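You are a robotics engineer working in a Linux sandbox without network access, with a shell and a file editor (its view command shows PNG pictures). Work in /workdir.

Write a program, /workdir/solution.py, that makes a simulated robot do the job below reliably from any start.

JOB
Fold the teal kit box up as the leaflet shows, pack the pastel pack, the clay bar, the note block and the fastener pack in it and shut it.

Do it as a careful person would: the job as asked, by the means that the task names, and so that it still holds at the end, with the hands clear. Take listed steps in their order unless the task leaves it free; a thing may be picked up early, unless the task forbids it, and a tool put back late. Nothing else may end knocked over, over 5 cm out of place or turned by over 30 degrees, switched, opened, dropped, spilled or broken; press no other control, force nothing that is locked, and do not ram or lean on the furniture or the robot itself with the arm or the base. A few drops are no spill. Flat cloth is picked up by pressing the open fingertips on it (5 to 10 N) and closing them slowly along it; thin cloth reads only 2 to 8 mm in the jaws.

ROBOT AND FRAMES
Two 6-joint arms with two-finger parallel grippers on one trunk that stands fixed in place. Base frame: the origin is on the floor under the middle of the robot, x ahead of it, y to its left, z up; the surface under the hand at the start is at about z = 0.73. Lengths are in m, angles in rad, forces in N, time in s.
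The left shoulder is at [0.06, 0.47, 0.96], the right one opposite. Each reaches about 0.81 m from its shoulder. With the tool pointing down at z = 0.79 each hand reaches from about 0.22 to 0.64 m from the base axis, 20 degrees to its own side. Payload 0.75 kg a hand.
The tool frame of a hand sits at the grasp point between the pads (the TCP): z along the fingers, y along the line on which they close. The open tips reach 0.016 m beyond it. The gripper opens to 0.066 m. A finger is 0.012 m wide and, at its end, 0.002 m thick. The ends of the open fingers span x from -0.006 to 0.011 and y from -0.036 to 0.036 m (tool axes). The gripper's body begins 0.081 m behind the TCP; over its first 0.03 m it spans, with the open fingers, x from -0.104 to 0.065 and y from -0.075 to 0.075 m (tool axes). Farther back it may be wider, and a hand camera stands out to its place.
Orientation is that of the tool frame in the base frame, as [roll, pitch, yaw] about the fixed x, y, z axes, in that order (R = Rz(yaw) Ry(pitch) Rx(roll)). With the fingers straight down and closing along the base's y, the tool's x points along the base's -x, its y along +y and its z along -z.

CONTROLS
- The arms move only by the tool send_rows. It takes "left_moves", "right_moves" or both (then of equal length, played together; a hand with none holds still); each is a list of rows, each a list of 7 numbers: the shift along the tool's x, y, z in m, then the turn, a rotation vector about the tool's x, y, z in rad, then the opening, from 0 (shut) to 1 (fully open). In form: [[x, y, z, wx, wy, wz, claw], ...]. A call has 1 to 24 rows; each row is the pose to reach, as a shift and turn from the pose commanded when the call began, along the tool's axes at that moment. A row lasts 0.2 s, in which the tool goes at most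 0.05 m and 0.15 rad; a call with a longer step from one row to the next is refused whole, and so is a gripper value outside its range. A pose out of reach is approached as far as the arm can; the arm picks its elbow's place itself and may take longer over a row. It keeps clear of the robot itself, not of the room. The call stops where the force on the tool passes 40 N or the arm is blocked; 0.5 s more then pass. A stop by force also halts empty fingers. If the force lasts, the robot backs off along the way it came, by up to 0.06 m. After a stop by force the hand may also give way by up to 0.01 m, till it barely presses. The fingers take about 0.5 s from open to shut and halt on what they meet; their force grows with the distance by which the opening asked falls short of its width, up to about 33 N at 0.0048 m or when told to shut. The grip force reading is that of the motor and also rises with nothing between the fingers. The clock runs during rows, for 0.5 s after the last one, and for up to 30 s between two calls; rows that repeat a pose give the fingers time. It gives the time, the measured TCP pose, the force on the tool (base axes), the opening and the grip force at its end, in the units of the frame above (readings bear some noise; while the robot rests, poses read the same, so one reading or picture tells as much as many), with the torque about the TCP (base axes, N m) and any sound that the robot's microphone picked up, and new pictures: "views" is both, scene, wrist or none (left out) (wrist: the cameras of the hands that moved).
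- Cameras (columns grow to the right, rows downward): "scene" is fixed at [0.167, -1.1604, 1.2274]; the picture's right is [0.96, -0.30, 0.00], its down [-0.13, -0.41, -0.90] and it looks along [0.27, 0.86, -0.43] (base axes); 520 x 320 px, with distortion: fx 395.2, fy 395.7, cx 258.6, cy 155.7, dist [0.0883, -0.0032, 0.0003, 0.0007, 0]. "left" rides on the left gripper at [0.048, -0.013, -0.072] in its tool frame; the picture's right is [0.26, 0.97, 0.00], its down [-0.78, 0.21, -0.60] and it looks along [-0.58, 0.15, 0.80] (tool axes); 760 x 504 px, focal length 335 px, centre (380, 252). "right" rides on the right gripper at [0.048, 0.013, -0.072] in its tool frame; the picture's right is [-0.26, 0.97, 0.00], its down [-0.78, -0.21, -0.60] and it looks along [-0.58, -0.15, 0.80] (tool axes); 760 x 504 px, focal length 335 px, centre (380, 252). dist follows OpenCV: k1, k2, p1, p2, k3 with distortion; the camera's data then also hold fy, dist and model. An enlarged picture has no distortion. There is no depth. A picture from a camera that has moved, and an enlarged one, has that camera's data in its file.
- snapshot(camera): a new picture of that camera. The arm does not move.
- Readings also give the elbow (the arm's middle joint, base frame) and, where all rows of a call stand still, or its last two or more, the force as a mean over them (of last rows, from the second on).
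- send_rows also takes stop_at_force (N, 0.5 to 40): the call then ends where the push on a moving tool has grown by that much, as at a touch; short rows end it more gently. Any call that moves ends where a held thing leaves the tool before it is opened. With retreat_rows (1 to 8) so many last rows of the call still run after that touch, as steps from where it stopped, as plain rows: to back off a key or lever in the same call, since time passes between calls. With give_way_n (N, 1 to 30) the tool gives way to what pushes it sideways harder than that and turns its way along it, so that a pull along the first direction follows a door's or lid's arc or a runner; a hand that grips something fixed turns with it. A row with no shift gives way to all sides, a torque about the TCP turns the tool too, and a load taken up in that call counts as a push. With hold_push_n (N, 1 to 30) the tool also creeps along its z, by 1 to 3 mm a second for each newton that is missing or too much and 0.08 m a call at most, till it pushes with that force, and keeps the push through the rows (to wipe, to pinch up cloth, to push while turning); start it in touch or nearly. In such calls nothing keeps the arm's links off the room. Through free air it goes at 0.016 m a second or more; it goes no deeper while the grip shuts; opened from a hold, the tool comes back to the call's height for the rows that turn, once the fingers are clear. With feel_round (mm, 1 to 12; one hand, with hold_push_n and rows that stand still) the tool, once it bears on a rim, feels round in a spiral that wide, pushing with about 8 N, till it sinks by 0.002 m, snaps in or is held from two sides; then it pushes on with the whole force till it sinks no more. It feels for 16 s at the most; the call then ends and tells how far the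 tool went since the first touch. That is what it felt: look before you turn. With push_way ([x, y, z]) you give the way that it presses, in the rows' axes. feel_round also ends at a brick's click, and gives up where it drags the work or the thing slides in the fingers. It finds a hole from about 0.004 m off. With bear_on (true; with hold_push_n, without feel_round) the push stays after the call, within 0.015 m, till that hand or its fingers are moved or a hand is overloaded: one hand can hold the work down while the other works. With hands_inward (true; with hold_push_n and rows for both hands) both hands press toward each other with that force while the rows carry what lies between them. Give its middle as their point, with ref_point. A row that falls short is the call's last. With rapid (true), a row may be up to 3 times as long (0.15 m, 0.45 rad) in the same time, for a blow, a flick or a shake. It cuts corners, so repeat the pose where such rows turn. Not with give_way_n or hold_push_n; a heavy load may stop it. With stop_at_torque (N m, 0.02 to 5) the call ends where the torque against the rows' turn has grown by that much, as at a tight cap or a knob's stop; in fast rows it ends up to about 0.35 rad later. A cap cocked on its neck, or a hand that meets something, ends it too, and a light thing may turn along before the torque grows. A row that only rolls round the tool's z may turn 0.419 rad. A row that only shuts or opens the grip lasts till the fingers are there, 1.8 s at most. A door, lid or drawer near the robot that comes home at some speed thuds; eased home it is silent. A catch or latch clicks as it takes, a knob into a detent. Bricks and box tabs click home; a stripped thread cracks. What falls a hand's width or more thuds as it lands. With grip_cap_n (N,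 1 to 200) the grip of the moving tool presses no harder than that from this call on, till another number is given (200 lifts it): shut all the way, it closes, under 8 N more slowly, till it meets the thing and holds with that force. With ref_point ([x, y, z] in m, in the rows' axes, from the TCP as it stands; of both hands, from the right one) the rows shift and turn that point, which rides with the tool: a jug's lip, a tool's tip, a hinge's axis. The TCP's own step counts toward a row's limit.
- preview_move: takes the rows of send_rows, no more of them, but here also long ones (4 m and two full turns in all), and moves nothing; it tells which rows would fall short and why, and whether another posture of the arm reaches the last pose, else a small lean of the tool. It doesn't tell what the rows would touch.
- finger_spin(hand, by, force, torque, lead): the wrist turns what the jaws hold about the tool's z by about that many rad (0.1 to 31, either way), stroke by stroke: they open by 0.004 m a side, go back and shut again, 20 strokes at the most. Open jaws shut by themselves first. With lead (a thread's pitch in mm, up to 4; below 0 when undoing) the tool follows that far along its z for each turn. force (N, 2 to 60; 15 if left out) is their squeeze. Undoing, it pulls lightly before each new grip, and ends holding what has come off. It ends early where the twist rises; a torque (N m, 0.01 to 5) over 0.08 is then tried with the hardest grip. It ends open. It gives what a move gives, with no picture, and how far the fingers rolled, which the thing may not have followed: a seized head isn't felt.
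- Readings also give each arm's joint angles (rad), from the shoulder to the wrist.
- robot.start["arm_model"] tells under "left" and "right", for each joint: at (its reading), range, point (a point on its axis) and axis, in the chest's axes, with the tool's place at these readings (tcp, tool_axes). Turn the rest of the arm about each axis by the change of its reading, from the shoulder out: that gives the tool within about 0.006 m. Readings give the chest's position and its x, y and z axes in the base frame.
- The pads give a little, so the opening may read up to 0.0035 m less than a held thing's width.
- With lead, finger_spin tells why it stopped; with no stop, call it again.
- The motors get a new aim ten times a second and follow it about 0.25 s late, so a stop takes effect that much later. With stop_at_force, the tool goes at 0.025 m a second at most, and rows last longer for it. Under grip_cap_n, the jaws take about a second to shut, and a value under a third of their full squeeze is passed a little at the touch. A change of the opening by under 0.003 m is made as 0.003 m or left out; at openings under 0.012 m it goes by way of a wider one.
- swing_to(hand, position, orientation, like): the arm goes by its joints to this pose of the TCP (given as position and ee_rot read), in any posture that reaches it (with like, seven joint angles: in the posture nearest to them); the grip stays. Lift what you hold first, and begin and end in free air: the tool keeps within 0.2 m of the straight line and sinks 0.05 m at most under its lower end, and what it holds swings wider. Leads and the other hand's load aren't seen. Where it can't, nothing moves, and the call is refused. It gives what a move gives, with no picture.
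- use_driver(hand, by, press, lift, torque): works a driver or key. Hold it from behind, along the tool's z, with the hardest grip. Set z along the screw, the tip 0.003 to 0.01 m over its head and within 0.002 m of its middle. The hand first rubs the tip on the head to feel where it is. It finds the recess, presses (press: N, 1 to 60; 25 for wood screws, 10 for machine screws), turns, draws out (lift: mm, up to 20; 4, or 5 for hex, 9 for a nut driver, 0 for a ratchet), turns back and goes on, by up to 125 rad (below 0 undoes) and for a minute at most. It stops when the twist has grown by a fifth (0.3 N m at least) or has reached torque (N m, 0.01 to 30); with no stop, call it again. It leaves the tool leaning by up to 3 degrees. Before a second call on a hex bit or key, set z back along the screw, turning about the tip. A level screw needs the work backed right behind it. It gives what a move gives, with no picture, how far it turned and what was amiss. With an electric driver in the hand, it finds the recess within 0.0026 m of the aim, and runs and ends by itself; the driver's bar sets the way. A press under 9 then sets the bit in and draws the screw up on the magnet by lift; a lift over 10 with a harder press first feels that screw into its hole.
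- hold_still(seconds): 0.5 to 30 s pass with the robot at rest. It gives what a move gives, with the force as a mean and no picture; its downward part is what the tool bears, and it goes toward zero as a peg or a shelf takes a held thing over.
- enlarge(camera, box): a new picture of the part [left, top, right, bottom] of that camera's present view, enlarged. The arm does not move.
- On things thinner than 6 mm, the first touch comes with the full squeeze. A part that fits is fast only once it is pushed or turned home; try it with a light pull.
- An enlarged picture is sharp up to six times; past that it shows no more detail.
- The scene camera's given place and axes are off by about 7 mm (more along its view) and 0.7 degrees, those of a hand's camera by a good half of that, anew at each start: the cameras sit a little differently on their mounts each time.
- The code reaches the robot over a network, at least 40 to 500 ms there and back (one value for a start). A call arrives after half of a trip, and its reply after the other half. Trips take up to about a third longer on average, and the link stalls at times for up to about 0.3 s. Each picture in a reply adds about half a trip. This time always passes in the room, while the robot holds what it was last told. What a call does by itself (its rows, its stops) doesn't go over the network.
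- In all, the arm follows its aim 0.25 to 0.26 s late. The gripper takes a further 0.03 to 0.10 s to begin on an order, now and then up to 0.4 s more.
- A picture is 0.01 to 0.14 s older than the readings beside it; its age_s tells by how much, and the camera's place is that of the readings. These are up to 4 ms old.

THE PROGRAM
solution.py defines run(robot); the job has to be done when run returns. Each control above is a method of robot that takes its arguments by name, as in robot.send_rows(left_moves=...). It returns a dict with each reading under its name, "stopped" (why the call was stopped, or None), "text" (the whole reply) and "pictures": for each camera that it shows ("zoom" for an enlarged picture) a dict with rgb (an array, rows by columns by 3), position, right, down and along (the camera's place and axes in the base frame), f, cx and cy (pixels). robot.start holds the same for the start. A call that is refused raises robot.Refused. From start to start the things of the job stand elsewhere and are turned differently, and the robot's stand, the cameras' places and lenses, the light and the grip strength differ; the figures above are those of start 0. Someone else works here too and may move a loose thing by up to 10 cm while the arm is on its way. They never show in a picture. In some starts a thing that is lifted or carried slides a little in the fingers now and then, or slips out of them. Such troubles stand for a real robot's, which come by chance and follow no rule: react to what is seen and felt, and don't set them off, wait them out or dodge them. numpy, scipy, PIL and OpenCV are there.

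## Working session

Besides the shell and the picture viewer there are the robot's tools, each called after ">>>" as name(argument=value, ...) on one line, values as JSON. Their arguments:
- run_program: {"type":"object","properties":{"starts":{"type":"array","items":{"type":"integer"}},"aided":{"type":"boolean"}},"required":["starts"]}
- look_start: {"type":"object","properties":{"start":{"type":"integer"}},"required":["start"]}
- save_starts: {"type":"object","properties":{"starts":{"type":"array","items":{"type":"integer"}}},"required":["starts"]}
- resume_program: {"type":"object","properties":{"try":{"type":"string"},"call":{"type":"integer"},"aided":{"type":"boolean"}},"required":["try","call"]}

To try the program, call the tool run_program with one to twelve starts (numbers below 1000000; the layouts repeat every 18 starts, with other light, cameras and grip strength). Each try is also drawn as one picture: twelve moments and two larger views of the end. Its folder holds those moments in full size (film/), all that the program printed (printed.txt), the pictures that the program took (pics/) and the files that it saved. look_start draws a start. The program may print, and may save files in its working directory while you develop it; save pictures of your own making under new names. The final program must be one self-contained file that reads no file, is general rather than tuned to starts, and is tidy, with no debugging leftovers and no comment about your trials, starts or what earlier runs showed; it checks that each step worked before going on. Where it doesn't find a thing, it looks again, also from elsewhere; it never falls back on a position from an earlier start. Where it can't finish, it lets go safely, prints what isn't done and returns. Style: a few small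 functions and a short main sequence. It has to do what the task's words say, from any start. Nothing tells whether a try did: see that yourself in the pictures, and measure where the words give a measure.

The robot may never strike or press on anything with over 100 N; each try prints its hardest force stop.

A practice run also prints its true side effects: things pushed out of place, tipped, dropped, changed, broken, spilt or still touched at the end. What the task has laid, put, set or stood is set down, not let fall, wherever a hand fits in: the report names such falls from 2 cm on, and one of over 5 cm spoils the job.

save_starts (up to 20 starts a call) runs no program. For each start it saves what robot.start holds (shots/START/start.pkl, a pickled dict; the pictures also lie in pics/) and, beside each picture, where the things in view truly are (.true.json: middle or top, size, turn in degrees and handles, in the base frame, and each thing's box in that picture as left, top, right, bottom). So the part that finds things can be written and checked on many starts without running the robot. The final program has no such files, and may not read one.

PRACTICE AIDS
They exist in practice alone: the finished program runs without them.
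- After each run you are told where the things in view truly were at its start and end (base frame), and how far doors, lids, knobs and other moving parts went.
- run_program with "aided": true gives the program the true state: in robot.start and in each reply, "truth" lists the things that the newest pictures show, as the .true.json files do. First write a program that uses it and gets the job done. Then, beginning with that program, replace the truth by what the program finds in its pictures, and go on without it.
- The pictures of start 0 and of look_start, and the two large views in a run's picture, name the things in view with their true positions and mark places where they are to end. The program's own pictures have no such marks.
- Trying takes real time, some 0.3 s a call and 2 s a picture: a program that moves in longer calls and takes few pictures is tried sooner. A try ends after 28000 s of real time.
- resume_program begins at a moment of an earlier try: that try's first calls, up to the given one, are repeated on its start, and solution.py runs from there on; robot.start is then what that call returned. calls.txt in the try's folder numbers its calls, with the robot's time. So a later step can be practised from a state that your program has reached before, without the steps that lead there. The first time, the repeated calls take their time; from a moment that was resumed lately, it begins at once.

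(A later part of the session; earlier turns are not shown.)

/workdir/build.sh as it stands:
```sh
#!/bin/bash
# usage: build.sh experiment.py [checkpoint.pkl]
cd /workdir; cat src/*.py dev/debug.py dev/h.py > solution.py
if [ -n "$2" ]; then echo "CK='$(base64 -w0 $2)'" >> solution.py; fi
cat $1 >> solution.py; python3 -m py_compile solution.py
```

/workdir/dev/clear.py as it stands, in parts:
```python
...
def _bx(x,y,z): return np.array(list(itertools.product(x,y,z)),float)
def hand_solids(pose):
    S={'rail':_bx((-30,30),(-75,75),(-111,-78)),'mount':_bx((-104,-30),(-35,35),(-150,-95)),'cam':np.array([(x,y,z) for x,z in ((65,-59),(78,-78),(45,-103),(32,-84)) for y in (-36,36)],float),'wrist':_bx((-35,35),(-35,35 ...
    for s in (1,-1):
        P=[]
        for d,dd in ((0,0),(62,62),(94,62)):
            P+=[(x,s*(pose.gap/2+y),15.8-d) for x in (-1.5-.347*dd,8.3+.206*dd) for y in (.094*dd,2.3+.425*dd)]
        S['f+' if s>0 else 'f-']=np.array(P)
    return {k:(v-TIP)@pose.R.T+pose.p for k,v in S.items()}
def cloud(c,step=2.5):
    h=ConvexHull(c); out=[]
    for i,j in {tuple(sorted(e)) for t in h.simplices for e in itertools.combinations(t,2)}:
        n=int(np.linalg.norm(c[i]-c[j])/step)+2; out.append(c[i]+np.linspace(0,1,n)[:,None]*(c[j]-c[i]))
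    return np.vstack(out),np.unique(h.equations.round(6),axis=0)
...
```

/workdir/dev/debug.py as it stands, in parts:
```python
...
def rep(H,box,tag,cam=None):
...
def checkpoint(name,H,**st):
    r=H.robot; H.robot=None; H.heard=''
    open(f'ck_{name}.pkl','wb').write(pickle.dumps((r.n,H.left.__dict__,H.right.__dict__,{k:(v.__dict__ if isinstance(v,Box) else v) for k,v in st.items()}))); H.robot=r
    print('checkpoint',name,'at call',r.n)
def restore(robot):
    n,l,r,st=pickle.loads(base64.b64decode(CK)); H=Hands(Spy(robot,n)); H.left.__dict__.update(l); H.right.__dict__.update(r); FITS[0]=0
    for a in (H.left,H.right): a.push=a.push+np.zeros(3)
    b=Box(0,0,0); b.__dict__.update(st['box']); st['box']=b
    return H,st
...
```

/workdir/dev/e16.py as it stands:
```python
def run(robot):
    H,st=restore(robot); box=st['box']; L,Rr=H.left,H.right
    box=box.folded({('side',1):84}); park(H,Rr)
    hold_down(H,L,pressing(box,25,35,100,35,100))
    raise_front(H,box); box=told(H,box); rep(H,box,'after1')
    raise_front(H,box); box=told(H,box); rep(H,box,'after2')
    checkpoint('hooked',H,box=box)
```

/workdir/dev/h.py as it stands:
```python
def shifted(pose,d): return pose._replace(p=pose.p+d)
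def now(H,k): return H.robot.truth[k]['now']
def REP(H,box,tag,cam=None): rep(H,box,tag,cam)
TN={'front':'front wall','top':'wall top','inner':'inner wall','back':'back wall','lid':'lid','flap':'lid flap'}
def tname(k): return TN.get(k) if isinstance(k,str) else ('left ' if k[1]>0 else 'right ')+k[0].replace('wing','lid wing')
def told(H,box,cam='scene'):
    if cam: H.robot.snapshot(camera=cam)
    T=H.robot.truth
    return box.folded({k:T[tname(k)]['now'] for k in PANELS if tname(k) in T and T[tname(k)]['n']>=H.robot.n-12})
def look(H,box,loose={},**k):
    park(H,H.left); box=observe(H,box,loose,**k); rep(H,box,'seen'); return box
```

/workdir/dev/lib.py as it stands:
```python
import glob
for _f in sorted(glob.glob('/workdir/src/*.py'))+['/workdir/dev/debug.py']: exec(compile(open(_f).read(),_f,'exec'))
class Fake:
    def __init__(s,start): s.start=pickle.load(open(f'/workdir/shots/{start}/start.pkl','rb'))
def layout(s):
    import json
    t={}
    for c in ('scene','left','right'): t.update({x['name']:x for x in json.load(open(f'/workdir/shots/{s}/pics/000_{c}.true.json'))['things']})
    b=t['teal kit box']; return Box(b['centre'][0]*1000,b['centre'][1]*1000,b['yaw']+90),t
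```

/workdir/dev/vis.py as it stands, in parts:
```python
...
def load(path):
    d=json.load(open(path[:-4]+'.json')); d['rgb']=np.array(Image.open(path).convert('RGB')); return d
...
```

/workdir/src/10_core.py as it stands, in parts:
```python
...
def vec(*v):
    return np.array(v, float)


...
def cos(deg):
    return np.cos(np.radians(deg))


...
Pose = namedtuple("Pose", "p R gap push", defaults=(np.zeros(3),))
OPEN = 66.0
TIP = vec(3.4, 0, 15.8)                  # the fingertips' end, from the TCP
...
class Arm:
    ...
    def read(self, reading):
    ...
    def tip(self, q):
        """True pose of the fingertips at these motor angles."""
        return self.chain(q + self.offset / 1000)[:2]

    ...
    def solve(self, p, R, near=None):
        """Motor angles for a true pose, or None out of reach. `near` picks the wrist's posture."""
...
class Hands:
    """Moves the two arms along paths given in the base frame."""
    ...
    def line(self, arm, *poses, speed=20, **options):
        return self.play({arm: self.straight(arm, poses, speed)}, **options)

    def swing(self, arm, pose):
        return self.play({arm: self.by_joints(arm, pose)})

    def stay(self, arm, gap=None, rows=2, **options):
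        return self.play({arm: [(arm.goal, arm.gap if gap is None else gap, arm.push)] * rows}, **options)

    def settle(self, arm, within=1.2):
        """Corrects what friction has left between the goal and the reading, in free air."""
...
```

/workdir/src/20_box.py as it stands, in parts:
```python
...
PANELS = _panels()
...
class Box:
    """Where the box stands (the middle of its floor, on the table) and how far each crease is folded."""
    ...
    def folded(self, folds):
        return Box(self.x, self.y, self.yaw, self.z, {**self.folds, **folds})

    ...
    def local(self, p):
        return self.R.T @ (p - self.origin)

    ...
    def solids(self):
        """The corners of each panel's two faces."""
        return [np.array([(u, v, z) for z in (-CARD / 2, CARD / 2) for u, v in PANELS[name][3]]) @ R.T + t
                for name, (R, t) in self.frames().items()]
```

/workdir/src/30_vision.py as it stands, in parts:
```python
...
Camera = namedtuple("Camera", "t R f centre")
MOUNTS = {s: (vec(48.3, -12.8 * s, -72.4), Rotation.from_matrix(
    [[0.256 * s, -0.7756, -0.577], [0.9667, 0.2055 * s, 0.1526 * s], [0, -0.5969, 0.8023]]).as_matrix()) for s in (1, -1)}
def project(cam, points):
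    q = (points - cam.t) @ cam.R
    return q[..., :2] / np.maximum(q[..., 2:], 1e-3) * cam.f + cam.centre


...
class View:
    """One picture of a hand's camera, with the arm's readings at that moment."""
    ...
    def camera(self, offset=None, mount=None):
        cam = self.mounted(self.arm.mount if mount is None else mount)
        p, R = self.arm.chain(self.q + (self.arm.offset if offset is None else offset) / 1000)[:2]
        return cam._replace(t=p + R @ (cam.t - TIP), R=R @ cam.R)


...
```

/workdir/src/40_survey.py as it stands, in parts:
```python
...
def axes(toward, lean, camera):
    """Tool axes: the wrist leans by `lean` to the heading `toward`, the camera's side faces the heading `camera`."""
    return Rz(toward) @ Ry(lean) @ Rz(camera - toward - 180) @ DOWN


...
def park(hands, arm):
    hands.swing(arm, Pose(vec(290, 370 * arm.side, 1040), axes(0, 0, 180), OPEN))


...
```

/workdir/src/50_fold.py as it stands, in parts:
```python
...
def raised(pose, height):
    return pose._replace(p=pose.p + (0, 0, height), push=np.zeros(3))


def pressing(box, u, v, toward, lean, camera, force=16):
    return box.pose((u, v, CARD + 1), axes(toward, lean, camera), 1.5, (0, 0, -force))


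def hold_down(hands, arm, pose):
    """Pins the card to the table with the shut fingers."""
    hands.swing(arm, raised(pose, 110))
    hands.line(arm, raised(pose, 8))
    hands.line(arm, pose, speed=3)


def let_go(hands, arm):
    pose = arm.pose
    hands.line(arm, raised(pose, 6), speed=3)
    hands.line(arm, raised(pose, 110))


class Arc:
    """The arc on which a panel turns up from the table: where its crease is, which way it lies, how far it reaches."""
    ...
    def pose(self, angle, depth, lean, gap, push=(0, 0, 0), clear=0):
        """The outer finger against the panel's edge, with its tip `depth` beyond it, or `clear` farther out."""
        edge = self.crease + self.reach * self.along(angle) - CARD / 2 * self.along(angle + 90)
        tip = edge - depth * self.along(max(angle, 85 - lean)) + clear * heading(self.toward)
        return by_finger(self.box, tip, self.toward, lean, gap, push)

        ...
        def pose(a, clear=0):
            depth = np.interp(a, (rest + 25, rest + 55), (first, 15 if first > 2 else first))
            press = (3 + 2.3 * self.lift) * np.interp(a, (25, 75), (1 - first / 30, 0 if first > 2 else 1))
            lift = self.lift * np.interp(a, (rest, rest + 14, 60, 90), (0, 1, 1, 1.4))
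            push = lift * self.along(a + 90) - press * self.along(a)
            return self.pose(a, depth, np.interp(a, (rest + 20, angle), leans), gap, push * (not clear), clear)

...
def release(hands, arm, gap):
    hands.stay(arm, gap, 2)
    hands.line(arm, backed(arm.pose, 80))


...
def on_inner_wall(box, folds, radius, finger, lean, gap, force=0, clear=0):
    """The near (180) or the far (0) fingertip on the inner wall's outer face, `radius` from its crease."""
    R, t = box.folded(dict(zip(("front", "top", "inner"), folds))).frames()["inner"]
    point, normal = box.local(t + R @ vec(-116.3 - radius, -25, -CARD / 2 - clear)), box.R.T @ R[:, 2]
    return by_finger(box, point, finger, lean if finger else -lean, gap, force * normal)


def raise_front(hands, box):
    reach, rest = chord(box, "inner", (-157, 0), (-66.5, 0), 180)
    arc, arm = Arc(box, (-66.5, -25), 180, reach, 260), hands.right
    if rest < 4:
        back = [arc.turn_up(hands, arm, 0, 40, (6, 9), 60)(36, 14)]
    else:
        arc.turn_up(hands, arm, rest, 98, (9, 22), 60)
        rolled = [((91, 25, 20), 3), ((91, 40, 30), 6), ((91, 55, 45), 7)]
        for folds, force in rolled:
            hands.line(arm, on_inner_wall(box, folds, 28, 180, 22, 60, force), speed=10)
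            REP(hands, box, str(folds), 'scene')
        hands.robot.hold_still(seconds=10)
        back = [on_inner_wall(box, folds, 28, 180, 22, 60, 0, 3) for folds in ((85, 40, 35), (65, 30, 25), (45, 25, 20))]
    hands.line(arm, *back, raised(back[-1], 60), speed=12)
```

>>> resume_program(try="runs/027_start7", call=197, aided=true)

```text
start 7: the program ran to its end; ended at 497 s after 23 calls; force stops 0; side effects: kit box left side is still touched; picture: runs/028_start7/film.png
truly, at the start (base frame, m): teal kit box middle [0.335, -0.153, 0.731], turned -84.0 degrees; pastel pack middle [0.423, 0.202, 0.747], turned -82.0 degrees; teal kit box inside top [0.337, -0.152, 0.733], turned -84.0 degrees; clay bar middle [0.333, 0.19, 0.748], turned -82.0 degrees; note block middle [0.436, 0.1, 0.747], turned -82.0 degrees; fastener pack middle [0.347, 0.088, 0.748], turned -82.0 degrees; school goods board middle [0.384, 0.151, 0.734], turned -82.0 degrees; teal kit box left front ear middle [0.235, -0.06, 0.731], turned to -0.0 degrees (shut 90.0, open 0.0); teal kit box left side middle [0.325, -0.05, 0.731], turned to 0.0 degrees (shut 90.0, open 0.0); teal kit box front wall middle [0.248, -0.162, 0.731], turned to -0.0 degrees (shut 90.0, open 0.0); teal kit box wall top middle [0.223, -0.164, 0.731], turned to -0.0 degrees (shut 90.0, open 0.0); teal kit box inner wall middle [0.198, -0.167, 0.731], turned to -0.0 degrees (shut 90.0, open 0.0); teal kit box left back ear middle [0.412, -0.041, 0.731], turned to 0.0 degrees (shut 90.0, open 0.0); teal kit box left lid wing middle [0.499, -0.042, 0.731], turned to 0.0 degrees (shut 90.0, open 0.0); teal kit box back wall middle [0.423, -0.143, 0.731], turned to -0.0 degrees (shut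 90.0, open 0.0); teal kit box right front ear middle [0.256, -0.265, 0.731], turned to -0.0 degrees (shut 90.0, open 0.0)
truly, at the end (base frame, m): teal kit box middle [0.406, -0.147, 0.731], turned -84.0 degrees; pastel pack middle [0.423, 0.202, 0.747], turned -82.0 degrees; teal kit box inside top [0.408, -0.147, 0.733], turned -84.0 degrees; clay bar middle [0.333, 0.19, 0.748], turned -82.0 degrees; note block middle [0.436, 0.1, 0.747], turned -82.0 degrees; fastener pack middle [0.347, 0.088, 0.748], turned -82.0 degrees; teal kit box left side middle [0.398, -0.063, 0.753], turned to 80.9 degrees (shut 90.0, open 0.0); teal kit box left front ear middle [0.334, -0.096, 0.757], turned to 83.2 degrees (shut 90.0, open 0.0); teal kit box left back ear middle [0.485, -0.054, 0.752], turned to -0.3 degrees (shut 90.0, open 0.0); teal kit box back wall middle [0.494, -0.139, 0.731], turned to 0.3 degrees (shut 90.0, open 0.0); teal kit box front wall middle [0.318, -0.156, 0.732], turned to -0.0 degrees (shut 90.0, open 0.0); teal kit box right side middle [0.414, -0.231, 0.753], turned to 83.3 degrees (shut 90.0, open 0.0); teal kit box right front ear middle [0.345, -0.211, 0.756], turned to 83.0 degrees (shut 90.0, open 0.0); teal kit box inner wall middle [0.269, -0.161, 0.732], turned to -0.1 degrees (shut 90.0, open 0.0); teal kit box wall top middle [0.293, -0.158, 0.732], turned to -0.0 degrees (shut 90.0, open 0.0); teal kit box right back ear middle [0.501, -0.223, 0.753], turned to -0.5 degrees (shut 90.0, open 0.0)
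truly, parts that move: teal kit box left front ear turns from 90 (shut) to 0 (open) degrees: -0 at the start, -0.3 to 139.9 on the way, 83.2 at the end; teal kit box left side turns from 90 (shut) to 0 (open) degrees: 0 at the start, 0 to 88.4 on the way, 80.9 at the end; teal kit box front wall turns from 90 (shut) to 0 (open) degrees: -0 at the start, -0 to 0.5 on the way, -0 at the end; teal kit box wall top turns from 90 (shut) to 0 (open) degrees: -0 at the start, -0.1 to -0 on the way, -0 at the end; teal kit box inner wall turns from 90 (shut) to 0 (open) degrees: -0 at the start, -0.1 to -0 on the way, -0.1 at the end; teal kit box left back ear turns from 90 (shut) to 0 (open) degrees: 0 at the start, -0.3 to 0 on the way, -0.3 at the end; teal kit box left lid wing turns from 90 (shut) to 0 (open) degrees: 0 at the start, -0.1 to 0.7 on the way, -0 at the end; teal kit box back wall turns from 90 (shut) to 0 (open) degrees: -0 at the start, -1 to 0.3 on the way, 0.3 at the end
[206] preload: LFE=83 LS=88 RFE=83 RS=83 box(-5 -2 1 y-0 t0) |l 21 29 7.7 e -4.4 -6.0 3.7 F 0 -2 22 w1.3 g0 |r -128 -25 3.8 e -0.7 0.7 0.7 F -15 -6 8 w61.1 g5
[208] turned: LFE=83 LS=84 RFE=83 RS=83 box(2 -6 -0 y4 t0) |l 23 30 7.6 e -2.4 -4.9 3.6 F -0 -0 23 w1.3 g0 |r -92 -32 64.7 e 15.3 -5.6 1.7 F -1 -0 -4 w59.5 g0
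[210] after1: LFE=83 LS=84 RFE=83 RS=83 box(2 -6 -0 y4 t0) |l 23 30 7.5 e -2.3 -4.8 3.5 F -1 -0 23 w1.3 g0
[216] preload: LFE=83 LS=82 RFE=83 RS=83 box(5 -7 -0 y6 t0) |l 23 31 7.3 e -1.7 -4.2 3.3 F 0 1 23 w1.3 g0 |r -114 -28 4.5 e 13.0 -2.1 1.5 F -7 -3 4 w60.2 g2
[218] turned: LFE=83 LS=81 RFE=83 RS=83 box(5 -7 -0 y6 t0) |l 23 31 7.3 e -1.7 -4.1 3.3 F -1 1 24 w1.3 g0 |r -92 -31 64.2 e 15.5 -4.4 1.2 F -1 -0 -5 w59.5 g0
[220] after2: LFE=83 LS=81 RFE=83 RS=83 box(5 -7 -0 y6 t0) |l 23 31 7.2 e -1.6 -4.0 3.2 F -1 2 21 w1.3 g0
checkpoint hooked at call 220
```

```bash
cd /workdir && sed -i 's/pressing(box,25,35,100,35,100)/pressing(box,25,18,100,36,100)/' dev/e16.py && ./build.sh dev/e16.py runs/027_start7/ck_moved.pkl
```

```text
(no output)
```

>>> resume_program(try="runs/027_start7", call=197, aided=true)

```text
start 7: the program ran to its end; ended at 515 s after 29 calls; force stops 0; side effects: kit box is still touched; picture: runs/029_start7/film.png
truly, at the start (base frame, m): teal kit box middle [0.335, -0.153, 0.731], turned -84.0 degrees; pastel pack middle [0.423, 0.202, 0.747], turned -82.0 degrees; teal kit box inside top [0.337, -0.152, 0.733], turned -84.0 degrees; clay bar middle [0.333, 0.19, 0.748], turned -82.0 degrees; note block middle [0.436, 0.1, 0.747], turned -82.0 degrees; fastener pack middle [0.347, 0.088, 0.748], turned -82.0 degrees; school goods board middle [0.384, 0.151, 0.734], turned -82.0 degrees; teal kit box left front ear middle [0.235, -0.06, 0.731], turned to -0.0 degrees (shut 90.0, open 0.0); teal kit box left side middle [0.325, -0.05, 0.731], turned to 0.0 degrees (shut 90.0, open 0.0); teal kit box front wall middle [0.248, -0.162, 0.731], turned to -0.0 degrees (shut 90.0, open 0.0); teal kit box wall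 top middle [0.223, -0.164, 0.731], turned to -0.0 degrees (shut 90.0, open 0.0); teal kit box inner wall middle [0.198, -0.167, 0.731], turned to -0.0 degrees (shut 90.0, open 0.0); teal kit box left back ear middle [0.412, -0.041, 0.731], turned to 0.0 degrees (shut 90.0, open 0.0); teal kit box left lid wing middle [0.499, -0.042, 0.731], turned to 0.0 degrees (shut 90.0, open 0.0); teal kit box back wall middle [0.423, -0.143, 0.731], turned to -0.0 degrees (shut 90.0, open 0.0); teal kit box right front ear middle [0.256, -0.265, 0.731], turned to -0.0 degrees (shut 90.0, open 0.0)
truly, at the end (base frame, m): teal kit box middle [0.408, -0.14, 0.731], turned -85.0 degrees; pastel pack middle [0.423, 0.202, 0.747], turned -82.0 degrees; teal kit box inside top [0.41, -0.14, 0.733], turned -85.0 degrees; clay bar middle [0.333, 0.19, 0.748], turned -82.0 degrees; note block middle [0.436, 0.1, 0.747], turned -82.0 degrees; fastener pack middle [0.347, 0.088, 0.748], turned -82.0 degrees; teal kit box left side middle [0.4, -0.054, 0.753], turned to 78.3 degrees (shut 90.0, open 0.0); teal kit box back wall middle [0.496, -0.132, 0.732], turned to 0.2 degrees (shut 90.0, open 0.0); teal kit box left front ear middle [0.337, -0.086, 0.758], turned to 83.3 degrees (shut 90.0, open 0.0); teal kit box left back ear middle [0.488, -0.046, 0.752], turned to -0.3 degrees (shut 90.0, open 0.0); teal kit box inner wall middle [0.302, -0.149, 0.79], turned to 0.7 degrees (shut 90.0, open 0.0); teal kit box front wall middle [0.329, -0.147, 0.749], turned to 54.1 degrees (shut 90.0, open 0.0); teal kit box right side middle [0.416, -0.225, 0.753], turned to 80.3 degrees (shut 90.0, open 0.0); teal kit box wall top middle [0.315, -0.148, 0.769], turned to 3.2 degrees (shut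 90.0, open 0.0); teal kit box right front ear middle [0.347, -0.204, 0.757], turned to 83.2 degrees (shut 90.0, open 0.0); teal kit box right back ear middle [0.503, -0.217, 0.752], turned to -0.5 degrees (shut 90.0, open 0.0)
truly, parts that move: teal kit box left front ear turns from 90 (shut) to 0 (open) degrees: -0 at the start, -0 to 120.5 on the way, 83.3 at the end; teal kit box left side turns from 90 (shut) to 0 (open) degrees: 0 at the start, 0 to 84.1 on the way, 78.3 at the end; teal kit box front wall turns from 90 (shut) to 0 (open) degrees: -0 at the start, -0 to 94.3 on the way, 54.1 at the end; teal kit box wall top turns from 90 (shut) to 0 (open) degrees: -0 at the start, -1.4 to 15.3 on the way, 3.2 at the end; teal kit box inner wall turns from 90 (shut) to 0 (open) degrees: -0 at the start, -5.5 to 13.1 on the way, 0.7 at the end; teal kit box left back ear turns from 90 (shut) to 0 (open) degrees: 0 at the start, -0.3 to 0 on the way, -0.3 at the end; teal kit box left lid wing turns from 90 (shut) to 0 (open) degrees: 0 at the start, 0 to 0 on the way, 0 at the end; teal kit box back wall turns from 90 (shut) to 0 (open) degrees: -0 at the start, -0.2 to 0.2 on the way, 0.2 at the end
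[207] preload: LFE=83 LS=84 RFE=83 RS=83 box(-6 -3 -0 y-0 t0) |l 21 17 5.3 e -3.5 -1.2 1.3 F -2 4 20 w1.3 g0 |r -129 -25 3.6 e -1.7 0.4 0.6 F -11 -6 6 w61.1 g5
[209] turned: front=27 inner=13 LFE=83 LS=84 RFE=83 RS=83 top=15 box(-2 -2 -0 y1 t0) |l 25 18 5.4 e -0.2 -0.2 1.4 F -3 5 21 w1.3 g0 |r -100 -28 62.7 e 7.5 -1.5 -0.3 F -5 1 -4 w60.2 g2
[211] after1: front=8 LFE=83 LS=84 RFE=83 RS=83 top=2 box(-1 -2 -0 y1 t0) |l 25 18 5.4 e -0.2 -0.2 1.4 F -2 4 22 w1.3 g0
[215] preload: front=8 LFE=83 LS=84 RFE=83 RS=83 top=2 box(-1 -2 -0 y1 t0) |l 25 18 5.3 e -0.0 -0.2 1.3 F -1 3 20 w1.3 g0 |r -128 -26 5.4 e -4.8 0.1 0.5 F -14 -7 16 w60.8 g3
[217] turned: front=86 inner=2 LFE=89 LS=83 RFE=89 RS=82 top=6 box(0 -2 -0 y2 t0) |l 26 19 5.3 e 1.0 0.6 1.3 F -0 2 21 w1.3 g0 |r -32 -26 89.4 e -2.4 2.0 2.1 F -12 -6 9 w60.5 g4
[219] (91, 25, 20): front=91 inner=-2 LFE=90 LS=83 RFE=90 RS=82 top=2 box(2 -1 -0 y3 t0) |l 28 19 5.3 e 2.6 1.4 1.3 F -1 2 19 w1.3 g0 |r -29 -22 79.6 e -12.7 5.9 -2.3 F -16 -6 8 w60.8 g3
[221] (91, 40, 30): front=93 inner=-6 LFE=110 LS=82 RFE=108 RS=82 top=2 box(4 -0 -0 y4 t0) |l 30 20 5.4 e 4.7 2.4 1.4 F 1 1 19 w1.3 g0 |r -25 -21 64.4 e -17.0 7.4 -6.6 F -16 -3 8 w60.8 g4
[223] (91, 55, 45): front=94 inner=-4 LFE=120 LS=80 RFE=126 RS=81 top=-1 box(6 -0 -0 y5 t0) |l 31 21 5.4 e 6.0 3.1 1.4 F 0 1 20 w1.3 g1 |r -22 -21 48.0 e -17.4 7.1 -7.3 F -12 -2 11 w60.8 g4
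[226] after2: front=54 LFE=83 LS=78 RFE=83 RS=80 top=3 box(7 -0 -0 y5 t0) |l 32 21 5.5 e 7.1 3.4 1.5 F 1 1 20 w1.3 g0
checkpoint hooked at call 226
```

```bash
cd /workdir && ls runs/029_start7/pics | grep png | tail -8; cat dev/mont.py; python3 - <<'E'
import cv2,glob,numpy as np
f=sorted(glob.glob('runs/029_start7/pics/*scene.png'))[-6:-1]
print(f)
im=cv2.imread(f[1]); cv2.imwrite('m.png',cv2.resize(im,None,fx=1.5,fy=1.5))
E
```

```text
242_right.png
255_scene.png
257_scene.png
263_scene.png
265_scene.png
267_scene.png
269_scene.png
272_scene.png
import sys,glob
from PIL import Image,ImageDraw
def mont(fs,cols,out='/workdir/m.png',scale=1.0):
    ims=[Image.open(f).convert('RGB') for f in fs]
    w=int(max(i.width for i in ims)*scale);h=int(max(i.height for i in ims)*scale)
    W=Image.new('RGB',(w*cols,h*((len(ims)+cols-1)//cols)))
    for k,(i,f) in enumerate(zip(ims,fs)):
        i=i.resize((int(i.width*scale),int(i.height*scale)),Image.LANCZOS)
        ImageDraw.Draw(i).text((3,3),f.split('/')[-1][:-4],fill=(255,255,0))
        W.paste(i,((k%cols)*w,(k//cols)*h))
    W.save(out)
if __name__=='__main__':
    cols=int(sys.argv[1]); sc=float(sys.argv[2])
    mont(sys.argv[3:],cols,scale=sc)
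['runs/029_start7/pics/257_scene.png', 'runs/029_start7/pics/263_scene.png', 'runs/029_start7/pics/265_scene.png', 'runs/029_start7/pics/267_scene.png', 'runs/029_start7/pics/269_scene.png']
```

View /workdir/m.png

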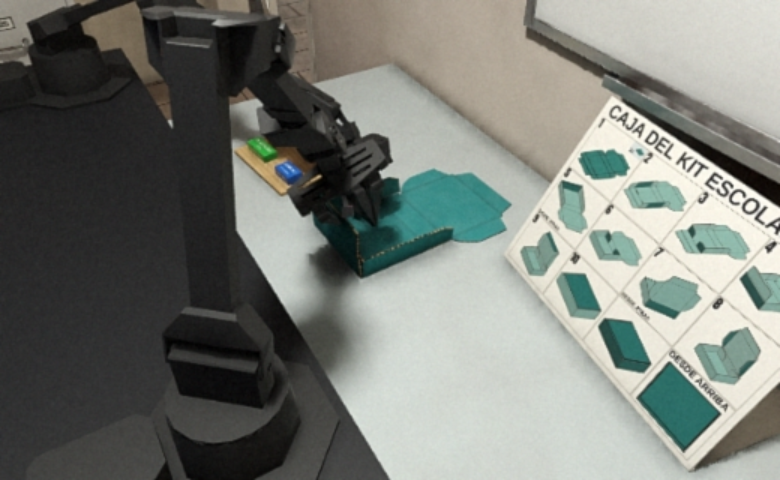

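```bash
cd /workdir && cat >> dev/clear.py <<'E'
_EQ={}
def local_eq(gap):
    if gap not in _EQ: _EQ[gap]={k:np.unique(ConvexHull(v).equations.round(6),axis=0) for k,v in hand_solids(Pose(np.zeros(3),np.eye(3),gap)).items()}
    return _EQ[gap]
def clearance(pose,pts):
    q=(pts-pose.p)@pose.R
    return {k:(q@e[:,:3].T+e[:,3]).max(1).min() for k,e in local_eq(pose.gap).items()}
def box_pts(boxes,skip=('floor',),step=5):
    P=np.vstack([cloud(v,step)[0] for b in boxes for k,v in zip(PANELS,b.solids()) if k not in skip]); P=P[P[:,2]>737]
    return np.unique((P/2).round(),axis=0)*2
def hand_pts(poses): return np.unique((np.vstack([cloud(v,8)[0] for p in poses for v in hand_solids(p).values()])/4).round(),axis=0)*4
E
cat > dev/c2.py <<'E'
exec(open('/workdir/dev/clear.py').read())
H=Hands(Fake(7))
for Y in (-137,-179):
  box=Box(392,Y,0,folds={('side',1):84,('side',-1):84,('front ear',1):83,('front ear',-1):83})
  B=box_pts([box.folded(dict(front=91,top=t/2,inner=t/2)) for t in range(0,181,20)]+[box.folded({('side',1):90})])
  goods=np.array([(x,Y+v,756) for x in range(300,470,6) for v in range(148,230,6)])
  arc=Arc(box,(-66.5,-30),180,90.5,260)
  O=hand_pts([arc.pose(98,15,15,60),on_inner_wall(box,(91,30,25),34,180,15,30),on_inner_wall(box,(91,55,45),34,180,22,30),on_inner_wall(box,(90,60,40),32,0,20,43)])
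  res=[]
  for u in (20,30,40,50):
   for v in (0,10,20,30):
    for toward in (70,80,90,100,110,120):
     for lean in (30,34,38,42,46):
      for dc in (-120,-90,-60,-30,0,30,60,90):
        p=pressing(box,u,v,toward,lean,toward+dc)
        q=H.left.solve(p.p,p.R)
        if q is None or q[2]<0.35: continue
        c=[min(clearance(p,B).values())]
        if c[0]<2: continue
        c+=[min(clearance(p,goods).values()),min(clearance(p,O).values())]
        res.append((min(c[0],c[1],c[2]/2.5),u,v,toward,lean,dc,*np.round(c)))
  res.sort(reverse=True); print(Y,len(res))
  for r in res[:8]: print(np.round(r,1))
E
time python3 dev/c2.py
```

```text
-137 1
[ 2.3 30.  30.  90.  34.   0.   2.  14.  11. ]
-179 0
real	0m3.019s
user	0m3.090s
sys	0m0.070s
```

```bash
cd /workdir && cat > dev/e17.py <<'E'
def run(robot):
    H,st=restore(robot); box=st['box']; L,Rr=H.left,H.right
    out=[]
    for i,(cam,gap) in enumerate(((180,2),(-90,2),(-90,66),(90,66))):
        p=Pose(vec(380,-130,900),axes(0,0,cam),gap); H.swing(Rr,p); H.stay(Rr,gap,4)
        if i==0:
            R=axes(90,55,90); H.swing(L,Pose(vec(380,170,1010)-R@(MOUNTS[1][0]-TIP),R,OPEN)); H.stay(L)
        v=View(H,L); out.append((v.rgb.astype(np.uint8),tuple(v.camera()),Rr.tip(Rr.q),gap))
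    pickle.dump(out,open('shape.pkl','wb'))
E
./build.sh dev/e17.py runs/027_start7/ck_moved.pkl
```

```text
(no output)
```

>>> resume_program(try="runs/027_start7", call=197, aided=true)

```text
start 7: the program ran to its end; ended at 484 s after 15 calls; force stops 0; side effects: none; picture: runs/030_start7/film.png
truly, at the start (base frame, m): teal kit box middle [0.335, -0.153, 0.731], turned -84.0 degrees; pastel pack middle [0.423, 0.202, 0.747], turned -82.0 degrees; teal kit box inside top [0.337, -0.152, 0.733], turned -84.0 degrees; clay bar middle [0.333, 0.19, 0.748], turned -82.0 degrees; note block middle [0.436, 0.1, 0.747], turned -82.0 degrees; fastener pack middle [0.347, 0.088, 0.748], turned -82.0 degrees; school goods board middle [0.384, 0.151, 0.734], turned -82.0 degrees; teal kit box left front ear middle [0.235, -0.06, 0.731], turned to -0.0 degrees (shut 90.0, open 0.0); teal kit box left side middle [0.325, -0.05, 0.731], turned to 0.0 degrees (shut 90.0, open 0.0); teal kit box front wall middle [0.248, -0.162, 0.731], turned to -0.0 degrees (shut 90.0, open 0.0); teal kit box wall top middle [0.223, -0.164, 0.731], turned to -0.0 degrees (shut 90.0, open 0.0); teal kit box inner wall middle [0.198, -0.167, 0.731], turned to -0.0 degrees (shut 90.0, open 0.0); teal kit box left back ear middle [0.412, -0.041, 0.731], turned to 0.0 degrees (shut 90.0, open 0.0); teal kit box left lid wing middle [0.499, -0.042, 0.731], turned to 0.0 degrees (shut 90.0, open 0.0); teal kit box back wall middle [0.423, -0.143, 0.731], turned to -0.0 degrees (shut 90.0, open 0.0); teal kit box right front ear middle [0.256, -0.265, 0.731], turned to -0.0 degrees (shut 90.0, open 0.0)
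truly, at the end (base frame, m): teal kit box middle [0.395, -0.142, 0.732], turned -90.0 degrees; pastel pack middle [0.423, 0.202, 0.747], turned -82.0 degrees; teal kit box inside top [0.397, -0.142, 0.733], turned -90.0 degrees; clay bar middle [0.333, 0.19, 0.748], turned -82.0 degrees; note block middle [0.436, 0.1, 0.747], turned -82.0 degrees; fastener pack middle [0.347, 0.088, 0.748], turned -82.0 degrees; teal kit box left front ear middle [0.329, -0.086, 0.756], turned to 83.3 degrees (shut 90.0, open 0.0); teal kit box right front ear middle [0.329, -0.2, 0.756], turned to 83.2 degrees (shut 90.0, open 0.0); teal kit box left side middle [0.395, -0.059, 0.753], turned to 84.1 degrees (shut 90.0, open 0.0); teal kit box right side middle [0.395, -0.226, 0.753], turned to 83.3 degrees (shut 90.0, open 0.0); teal kit box front wall middle [0.307, -0.143, 0.732], turned to 0.4 degrees (shut 90.0, open 0.0); teal kit box wall top middle [0.282, -0.143, 0.732], turned to -0.0 degrees (shut 90.0, open 0.0); teal kit box left back ear middle [0.482, -0.058, 0.753], turned to -0.3 degrees (shut 90.0, open 0.0); teal kit box back wall middle [0.483, -0.142, 0.732], turned to -0.2 degrees (shut 90.0, open 0.0); teal kit box right back ear middle [0.483, -0.226, 0.753], turned to -0.5 degrees (shut 90.0, open 0.0); teal kit box inner wall middle [0.257, -0.143, 0.732], turned to -0.0 degrees (shut 90.0, open 0.0)
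truly, parts that move: teal kit box left front ear turns from 90 (shut) to 0 (open) degrees: -0 at the start, -0 to 83.3 on the way, 83.3 at the end; teal kit box left side turns from 90 (shut) to 0 (open) degrees: 0 at the start, 0 to 84.1 on the way, 84.1 at the end; teal kit box front wall turns from 90 (shut) to 0 (open) degrees: -0 at the start, -0 to 0.4 on the way, 0.4 at the end; teal kit box wall top turns from 90 (shut) to 0 (open) degrees: -0 at the start, -0 to -0 on the way, -0 at the end; teal kit box inner wall turns from 90 (shut) to 0 (open) degrees: -0 at the start, -0 to -0 on the way, -0 at the end; teal kit box left back ear turns from 90 (shut) to 0 (open) degrees: 0 at the start, -0.3 to 0 on the way, -0.3 at the end; teal kit box left lid wing turns from 90 (shut) to 0 (open) degrees: 0 at the start, 0 to 0 on the way, 0 at the end; teal kit box back wall turns from 90 (shut) to 0 (open) degrees: -0 at the start, -0.2 to -0 on the way, -0.2 at the end
```

```bash
cd /workdir && cat > dev/an13.py <<'E'
exec(open('/workdir/dev/clear.py').read())
D=pickle.load(open('runs/030_start7/shape.pkl','rb')); ims=[]
for (rgb,c,(p,R),gap),ax in zip(D[:3],(0,1,1)):
    cam=Camera(*c); S=1.8
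    a,z=np.meshgrid(np.arange(-130,130,1/S),np.arange(-220,20,1/S))
    P=p+a[...,None]*R[:,ax]+z[...,None]*R[:,2]
    px=project(cam,P).astype(np.float32); im=cv2.remap(rgb,px[...,0],px[...,1],cv2.INTER_CUBIC); im=(255*(im/255.)**.55).astype(np.uint8)
    for t in range(-120,130,20): cv2.line(im,(int((t+130)*S),0),(int((t+130)*S),8),(255,0,0)); cv2.putText(im,str(t),(int((t+130)*S)-12,20),0,.3,(255,0,0))
    for t in range(-200,1,20): cv2.line(im,(0,int((t+220)*S)),(8,int((t+220)*S)),(255,0,0)); cv2.putText(im,str(-t),(10,int((t+220)*S)+3),0,.3,(255,0,0))
    for k,v in hand_solids(Pose(p,R,gap)).items():
        q=project(cam,v); r=np.c_[(q-cam.centre)/cam.f,np.ones(len(q))]@cam.R.T; n=R[:,1-ax]; X=cam.t+r*(((p-cam.t)@n)/(r@n))[:,None]-p
        cv2.polylines(im,[cv2.convexHull(np.round(np.c_[X@R[:,ax]+130,X@R[:,2]+220]*S).astype(np.int32))],True,(255,220,0),1)
    ims.append(im)
cv2.imwrite('m.png',np.hstack(ims)[...,::-1])
E
python3 dev/an13.py
```

```text
(no output)
```

View /workdir/m.png

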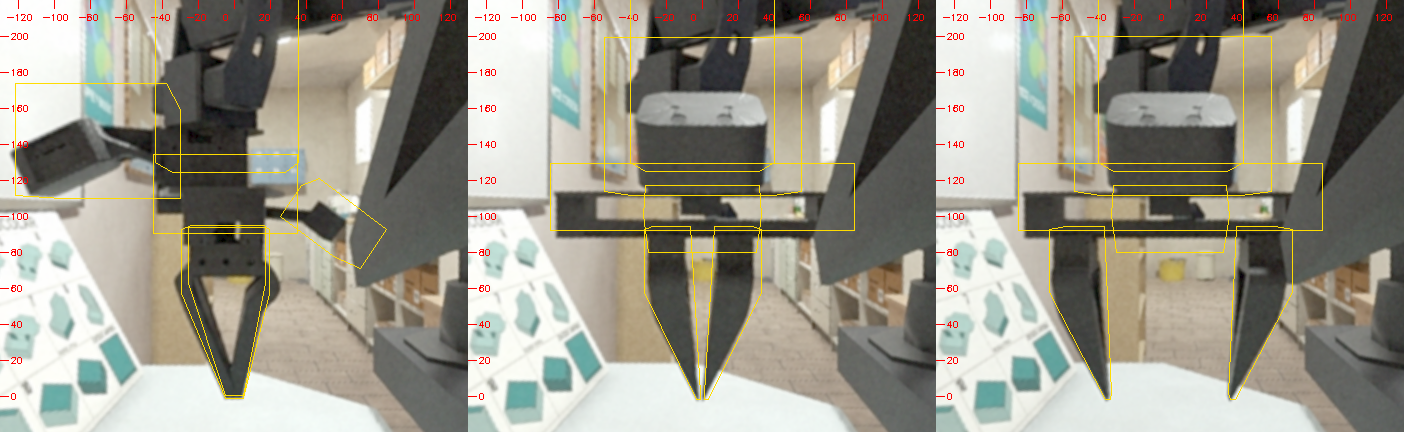

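```bash
cd /workdir && python3 - <<'E'
s=open('dev/clear.py').read()
a=s.index('def hand_solids'); b=s.index('def cloud')
s=s[:a]+'''def hand_solids(pose):
    pr=lambda P,w: np.array([(x,y,-d) for x,d in P for y in (-w,w)],float)
    S={'rail':_bx((-20,15),(-76,76),(-113,-90)),'cam':pr(((18,100),(18,105),(52,108),(62,96),(50,86)),22),
       'mount':pr(((-42,135),(-42,150),(-80,155),(-108,140),(-103,113),(-95,112)),32),'wrist':_bx((-42,20),(-35,35),(-230,-113))}
    for s in (1,-1):
        S['f+' if s>0 else 'f-']=np.array([(x,s*(pose.gap/2+y),-d) for d,xs,ys in ((0,(-4.9,4.9),(0,2.3)),(58,(-28,22),(4.5,27)),(90,(-22,15),(4.5,30))) for x in xs for y in ys])
    return {k:v@pose.R.T+pose.p for k,v in S.items()}
'''+s[b:]
open('dev/clear.py','w').write(s)
E
python3 dev/c2.py
```

```text
-137 2
[  3.  20.  10. 100.  34. -90.   3.  23.  10.]
[  2.5  20.   20.  100.   30.  -90.    3.   21.   11. ]
-179 0
```

```bash
cd /workdir && sed -i 's/if c\[0\]<2: continue/if c[0]<-6: continue/; s/q\[2\]<0.35/q[2]<0.3/; s/for u in (20,30,40,50)/for u in (10,20,30,40)/; s/for v in (0,10,20,30)/for v in (-10,0,10,20,30)/; s/lean,dc,\*np.round(c)))/lean,dc,*np.round(c),q[2],min(clearance(p,B).items(),key=lambda t:t[1])[0],min(clearance(p,O).items(),key=lambda t:t[1])[0]))/; s/print(np.round(r,1))/print(np.round(r[:-2],1),r[-2:])/; s/(30,34,38,42,46)/(26,30,34,38,42,46)/' dev/c2.py && python3 dev/c2.py
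```

```text
-137 248
[  3.   20.   10.  100.   34.  -90.    3.   23.   10.    0.8] ('mount', 'rail')
[  2.5  20.   20.  100.   30.  -90.    3.   21.   11.    0.7] ('f-', 'rail')
[  2.   10.   20.   90.   30.  -90.    2.   24.   12.    0.7] ('f-', 'rail')
[  2.   10.    0.   90.   42.  -90.    2.   19.   17.    0.8] ('f-', 'rail')
[  1.9  20.   10.   90.   38.  -90.    2.   19.   18.    0.7] ('f-', 'rail')
[  1.9  10.   10.   90.   38.  -90.    2.   19.   18.    0.8] ('f-', 'rail')
[  1.9  30.   20.  110.   30.  -90.    2.   21.   12.    0.7] ('f-', 'mount')
[   1.9   30.    30.   120.    26.  -120.     2.    23.     9.     0.7] ('f-', 'rail')
-179 0
```

```bash
cd /workdir && python3 - <<'E'
s=open('src/50_fold.py').read()
s=s.replace("vec(-116.3 - radius, -25,","vec(-116.3 - radius, -42,").replace("Arc(box, (-66.5, -25), 180","Arc(box, (-66.5, -42), 180")
s=s.replace("[((91, 25, 20), 3), ((91, 40, 30), 6), ((91, 55, 45), 7)]","[((91, 20, 15), 6), ((91, 40, 30), 8), ((91, 55, 45), 8)]").replace("folds, 28, 180, 22, 60","folds, 31, 180, 18, 60").replace("rest, 98, (9, 22), 60","rest, 96, (9, 18), 60")
s=s.replace("REP(hands, box, str(folds), 'scene')","REP(hands, box, str(folds), 'right')")
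s+='''

def roll_front(hands, box):
    arm = hands.right
    rest = [box.folds[name] for name in ("front", "top", "inner")]
    start = on_inner_wall(box, rest, 31, 0, 18, 60, 0, 8)
    hands.swing(arm, raised(start, 50))
    hands.line(arm, start)
    hands.settle(arm)
    for folds, force in (((70, rest[1] + 4, rest[2] + 4), 3), ((90, 40, 32), 5), ((90, 55, 45), 8)):
        hands.line(arm, on_inner_wall(box, folds, 31, 0, 18, 60, force), speed=8)
        REP(hands, box, str(folds), 'right')
    for folds, lean, down in (((90, 58, 48), 18, 8), ((90, 68, 56), 15, 8), ((90, 78, 66), 10, 6), ((90, 86, 78), 5, 4), ((90, 90, 90), 0, 3)):
        far = box.local(on_inner_wall(box, folds, 31, 0, 0, 0).p)
        pose = on_inner_wall(box, folds, 31, 0, lean, (far[0] + 68) / cos(lean) - 2)
        hands.line(arm, pose._replace(push=vec(0, 0, -down)), speed=5)
        REP(hands, box, str(folds), 'right')
    hands.stay(arm, 0, 3)
    REP(hands, box, 'shut', 'right')
    release(hands, arm, 30)
'''
open('src/50_fold.py','w').write(s)
E
cat > dev/e16.py <<'E'
def run(robot):
    H,st=restore(robot); box=st['box']; L,Rr=H.left,H.right
    box=box.folded({('side',1):84}); park(H,Rr)
    hold_down(H,L,pressing(box,20,10,100,35,10))
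    raise_front(H,box); box=told(H,box); rep(H,box,'after1')
    raise_front(H,box); box=told(H,box); rep(H,box,'after2')
    checkpoint('hooked',H,box=box)
    roll_front(H,box); rep(H,box,'rolled','right')
    let_go(H,L)
    checkpoint('rolled',H,box=box)
E
./build.sh dev/e16.py runs/027_start7/ck_moved.pkl
```

```text
(no output)
```

>>> resume_program(try="runs/027_start7", call=197, aided=true)

```text
start 7: the program crashed; ended at 467 s after 4 calls; force stops 0; side effects: none; picture: runs/031_start7/film.png
truly, at the start (base frame, m): teal kit box middle [0.335, -0.153, 0.731], turned -84.0 degrees; pastel pack middle [0.423, 0.202, 0.747], turned -82.0 degrees; teal kit box inside top [0.337, -0.152, 0.733], turned -84.0 degrees; clay bar middle [0.333, 0.19, 0.748], turned -82.0 degrees; note block middle [0.436, 0.1, 0.747], turned -82.0 degrees; fastener pack middle [0.347, 0.088, 0.748], turned -82.0 degrees; school goods board middle [0.384, 0.151, 0.734], turned -82.0 degrees; teal kit box left front ear middle [0.235, -0.06, 0.731], turned to -0.0 degrees (shut 90.0, open 0.0); teal kit box left side middle [0.325, -0.05, 0.731], turned to 0.0 degrees (shut 90.0, open 0.0); teal kit box front wall middle [0.248, -0.162, 0.731], turned to -0.0 degrees (shut 90.0, open 0.0); teal kit box wall top middle [0.223, -0.164, 0.731], turned to -0.0 degrees (shut 90.0, open 0.0); teal kit box inner wall middle [0.198, -0.167, 0.731], turned to -0.0 degrees (shut 90.0, open 0.0); teal kit box left back ear middle [0.412, -0.041, 0.731], turned to 0.0 degrees (shut 90.0, open 0.0); teal kit box left lid wing middle [0.499, -0.042, 0.731], turned to 0.0 degrees (shut 90.0, open 0.0); teal kit box back wall middle [0.423, -0.143, 0.731],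 turned to -0.0 degrees (shut 90.0, open 0.0); teal kit box right front ear middle [0.256, -0.265, 0.731], turned to -0.0 degrees (shut 90.0, open 0.0)
truly, at the end (base frame, m): teal kit box middle [0.395, -0.142, 0.732], turned -90.0 degrees; pastel pack middle [0.423, 0.202, 0.747], turned -82.0 degrees; teal kit box inside top [0.397, -0.142, 0.733], turned -90.0 degrees; clay bar middle [0.333, 0.19, 0.748], turned -82.0 degrees; note block middle [0.436, 0.1, 0.747], turned -82.0 degrees; fastener pack middle [0.347, 0.088, 0.748], turned -82.0 degrees; teal kit box left side middle [0.395, -0.059, 0.753], turned to 84.1 degrees (shut 90.0, open 0.0); teal kit box back wall middle [0.483, -0.142, 0.732], turned to -0.2 degrees (shut 90.0, open 0.0); teal kit box left front ear middle [0.329, -0.086, 0.756], turned to 83.3 degrees (shut 90.0, open 0.0); teal kit box right side middle [0.395, -0.226, 0.753], turned to 83.3 degrees (shut 90.0, open 0.0); teal kit box left back ear middle [0.482, -0.058, 0.753], turned to -0.3 degrees (shut 90.0, open 0.0); teal kit box front wall middle [0.307, -0.143, 0.732], turned to 0.4 degrees (shut 90.0, open 0.0); teal kit box right front ear middle [0.329, -0.2, 0.756], turned to 83.2 degrees (shut 90.0, open 0.0); teal kit box right back ear middle [0.483, -0.226, 0.753], turned to -0.5 degrees (shut 90.0, open 0.0); teal kit box wall top middle [0.282, -0.143, 0.732], turned to -0.0 degrees (shut 90.0, open 0.0); teal kit box inner wall middle [0.257, -0.143, 0.732], turned to -0.0 degrees (shut 90.0, open 0.0)
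truly, parts that move: teal kit box left front ear turns from 90 (shut) to 0 (open) degrees: -0 at the start, -0 to 83.3 on the way, 83.3 at the end; teal kit box left side turns from 90 (shut) to 0 (open) degrees: 0 at the start, 0 to 84.1 on the way, 84.1 at the end; teal kit box front wall turns from 90 (shut) to 0 (open) degrees: -0 at the start, -0 to 0.4 on the way, 0.4 at the end; teal kit box wall top turns from 90 (shut) to 0 (open) degrees: -0 at the start, -0 to -0 on the way, -0 at the end; teal kit box inner wall turns from 90 (shut) to 0 (open) degrees: -0 at the start, -0 to -0 on the way, -0 at the end; teal kit box left back ear turns from 90 (shut) to 0 (open) degrees: 0 at the start, -0.3 to 0 on the way, -0.3 at the end; teal kit box left lid wing turns from 90 (shut) to 0 (open) degrees: 0 at the start, 0 to 0 on the way, -0 at the end; teal kit box back wall turns from 90 (shut) to 0 (open) degrees: -0 at the start, -0.2 to -0 on the way, -0.2 at the end
Traceback (most recent call last):
  File "solution.py", line 942, in run
    hold_down(H,L,pressing(box,20,10,100,35,10))
    ~~~~~~~~~^^^^^^^^^^^^^^^^^^^^^^^^^^^^^^^^^^^
  File "solution.py", line 689, in hold_down
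    hands.line(arm, pose, speed=3)
    ~~~~~~~~~~^^^^^^^^^^^^^^^^^^^^
  File "solution.py", line 245, in line
    return self.play({arm: self.straight(arm, poses, speed)}, **options)
                           ~~~~~~~~~~~~~^^^^^^^^^^^^^^^^^^^
  File "solution.py", line 226, in straight
    raise Failed(f"the {arm.name} hand cannot reach {np.round(pose.p)}")
<run_path>.Failed: the left hand cannot reach [ 421. -130.  735.]
```

```bash
cd /workdir && sed -i 's/box=box.folded({(.side.,1):84}); park(H,Rr)/box=Box(340.7,-148.6,5.8,box.z,box.folds).folded({("side",1):84}); box=carry(H,box,392,-125); park(H,Rr)/; s/100,35,10)/100,34,10)/' dev/e16.py && ./build.sh dev/e16.py runs/027_start7/ck_ears.pkl
```

```text
(no output)
```

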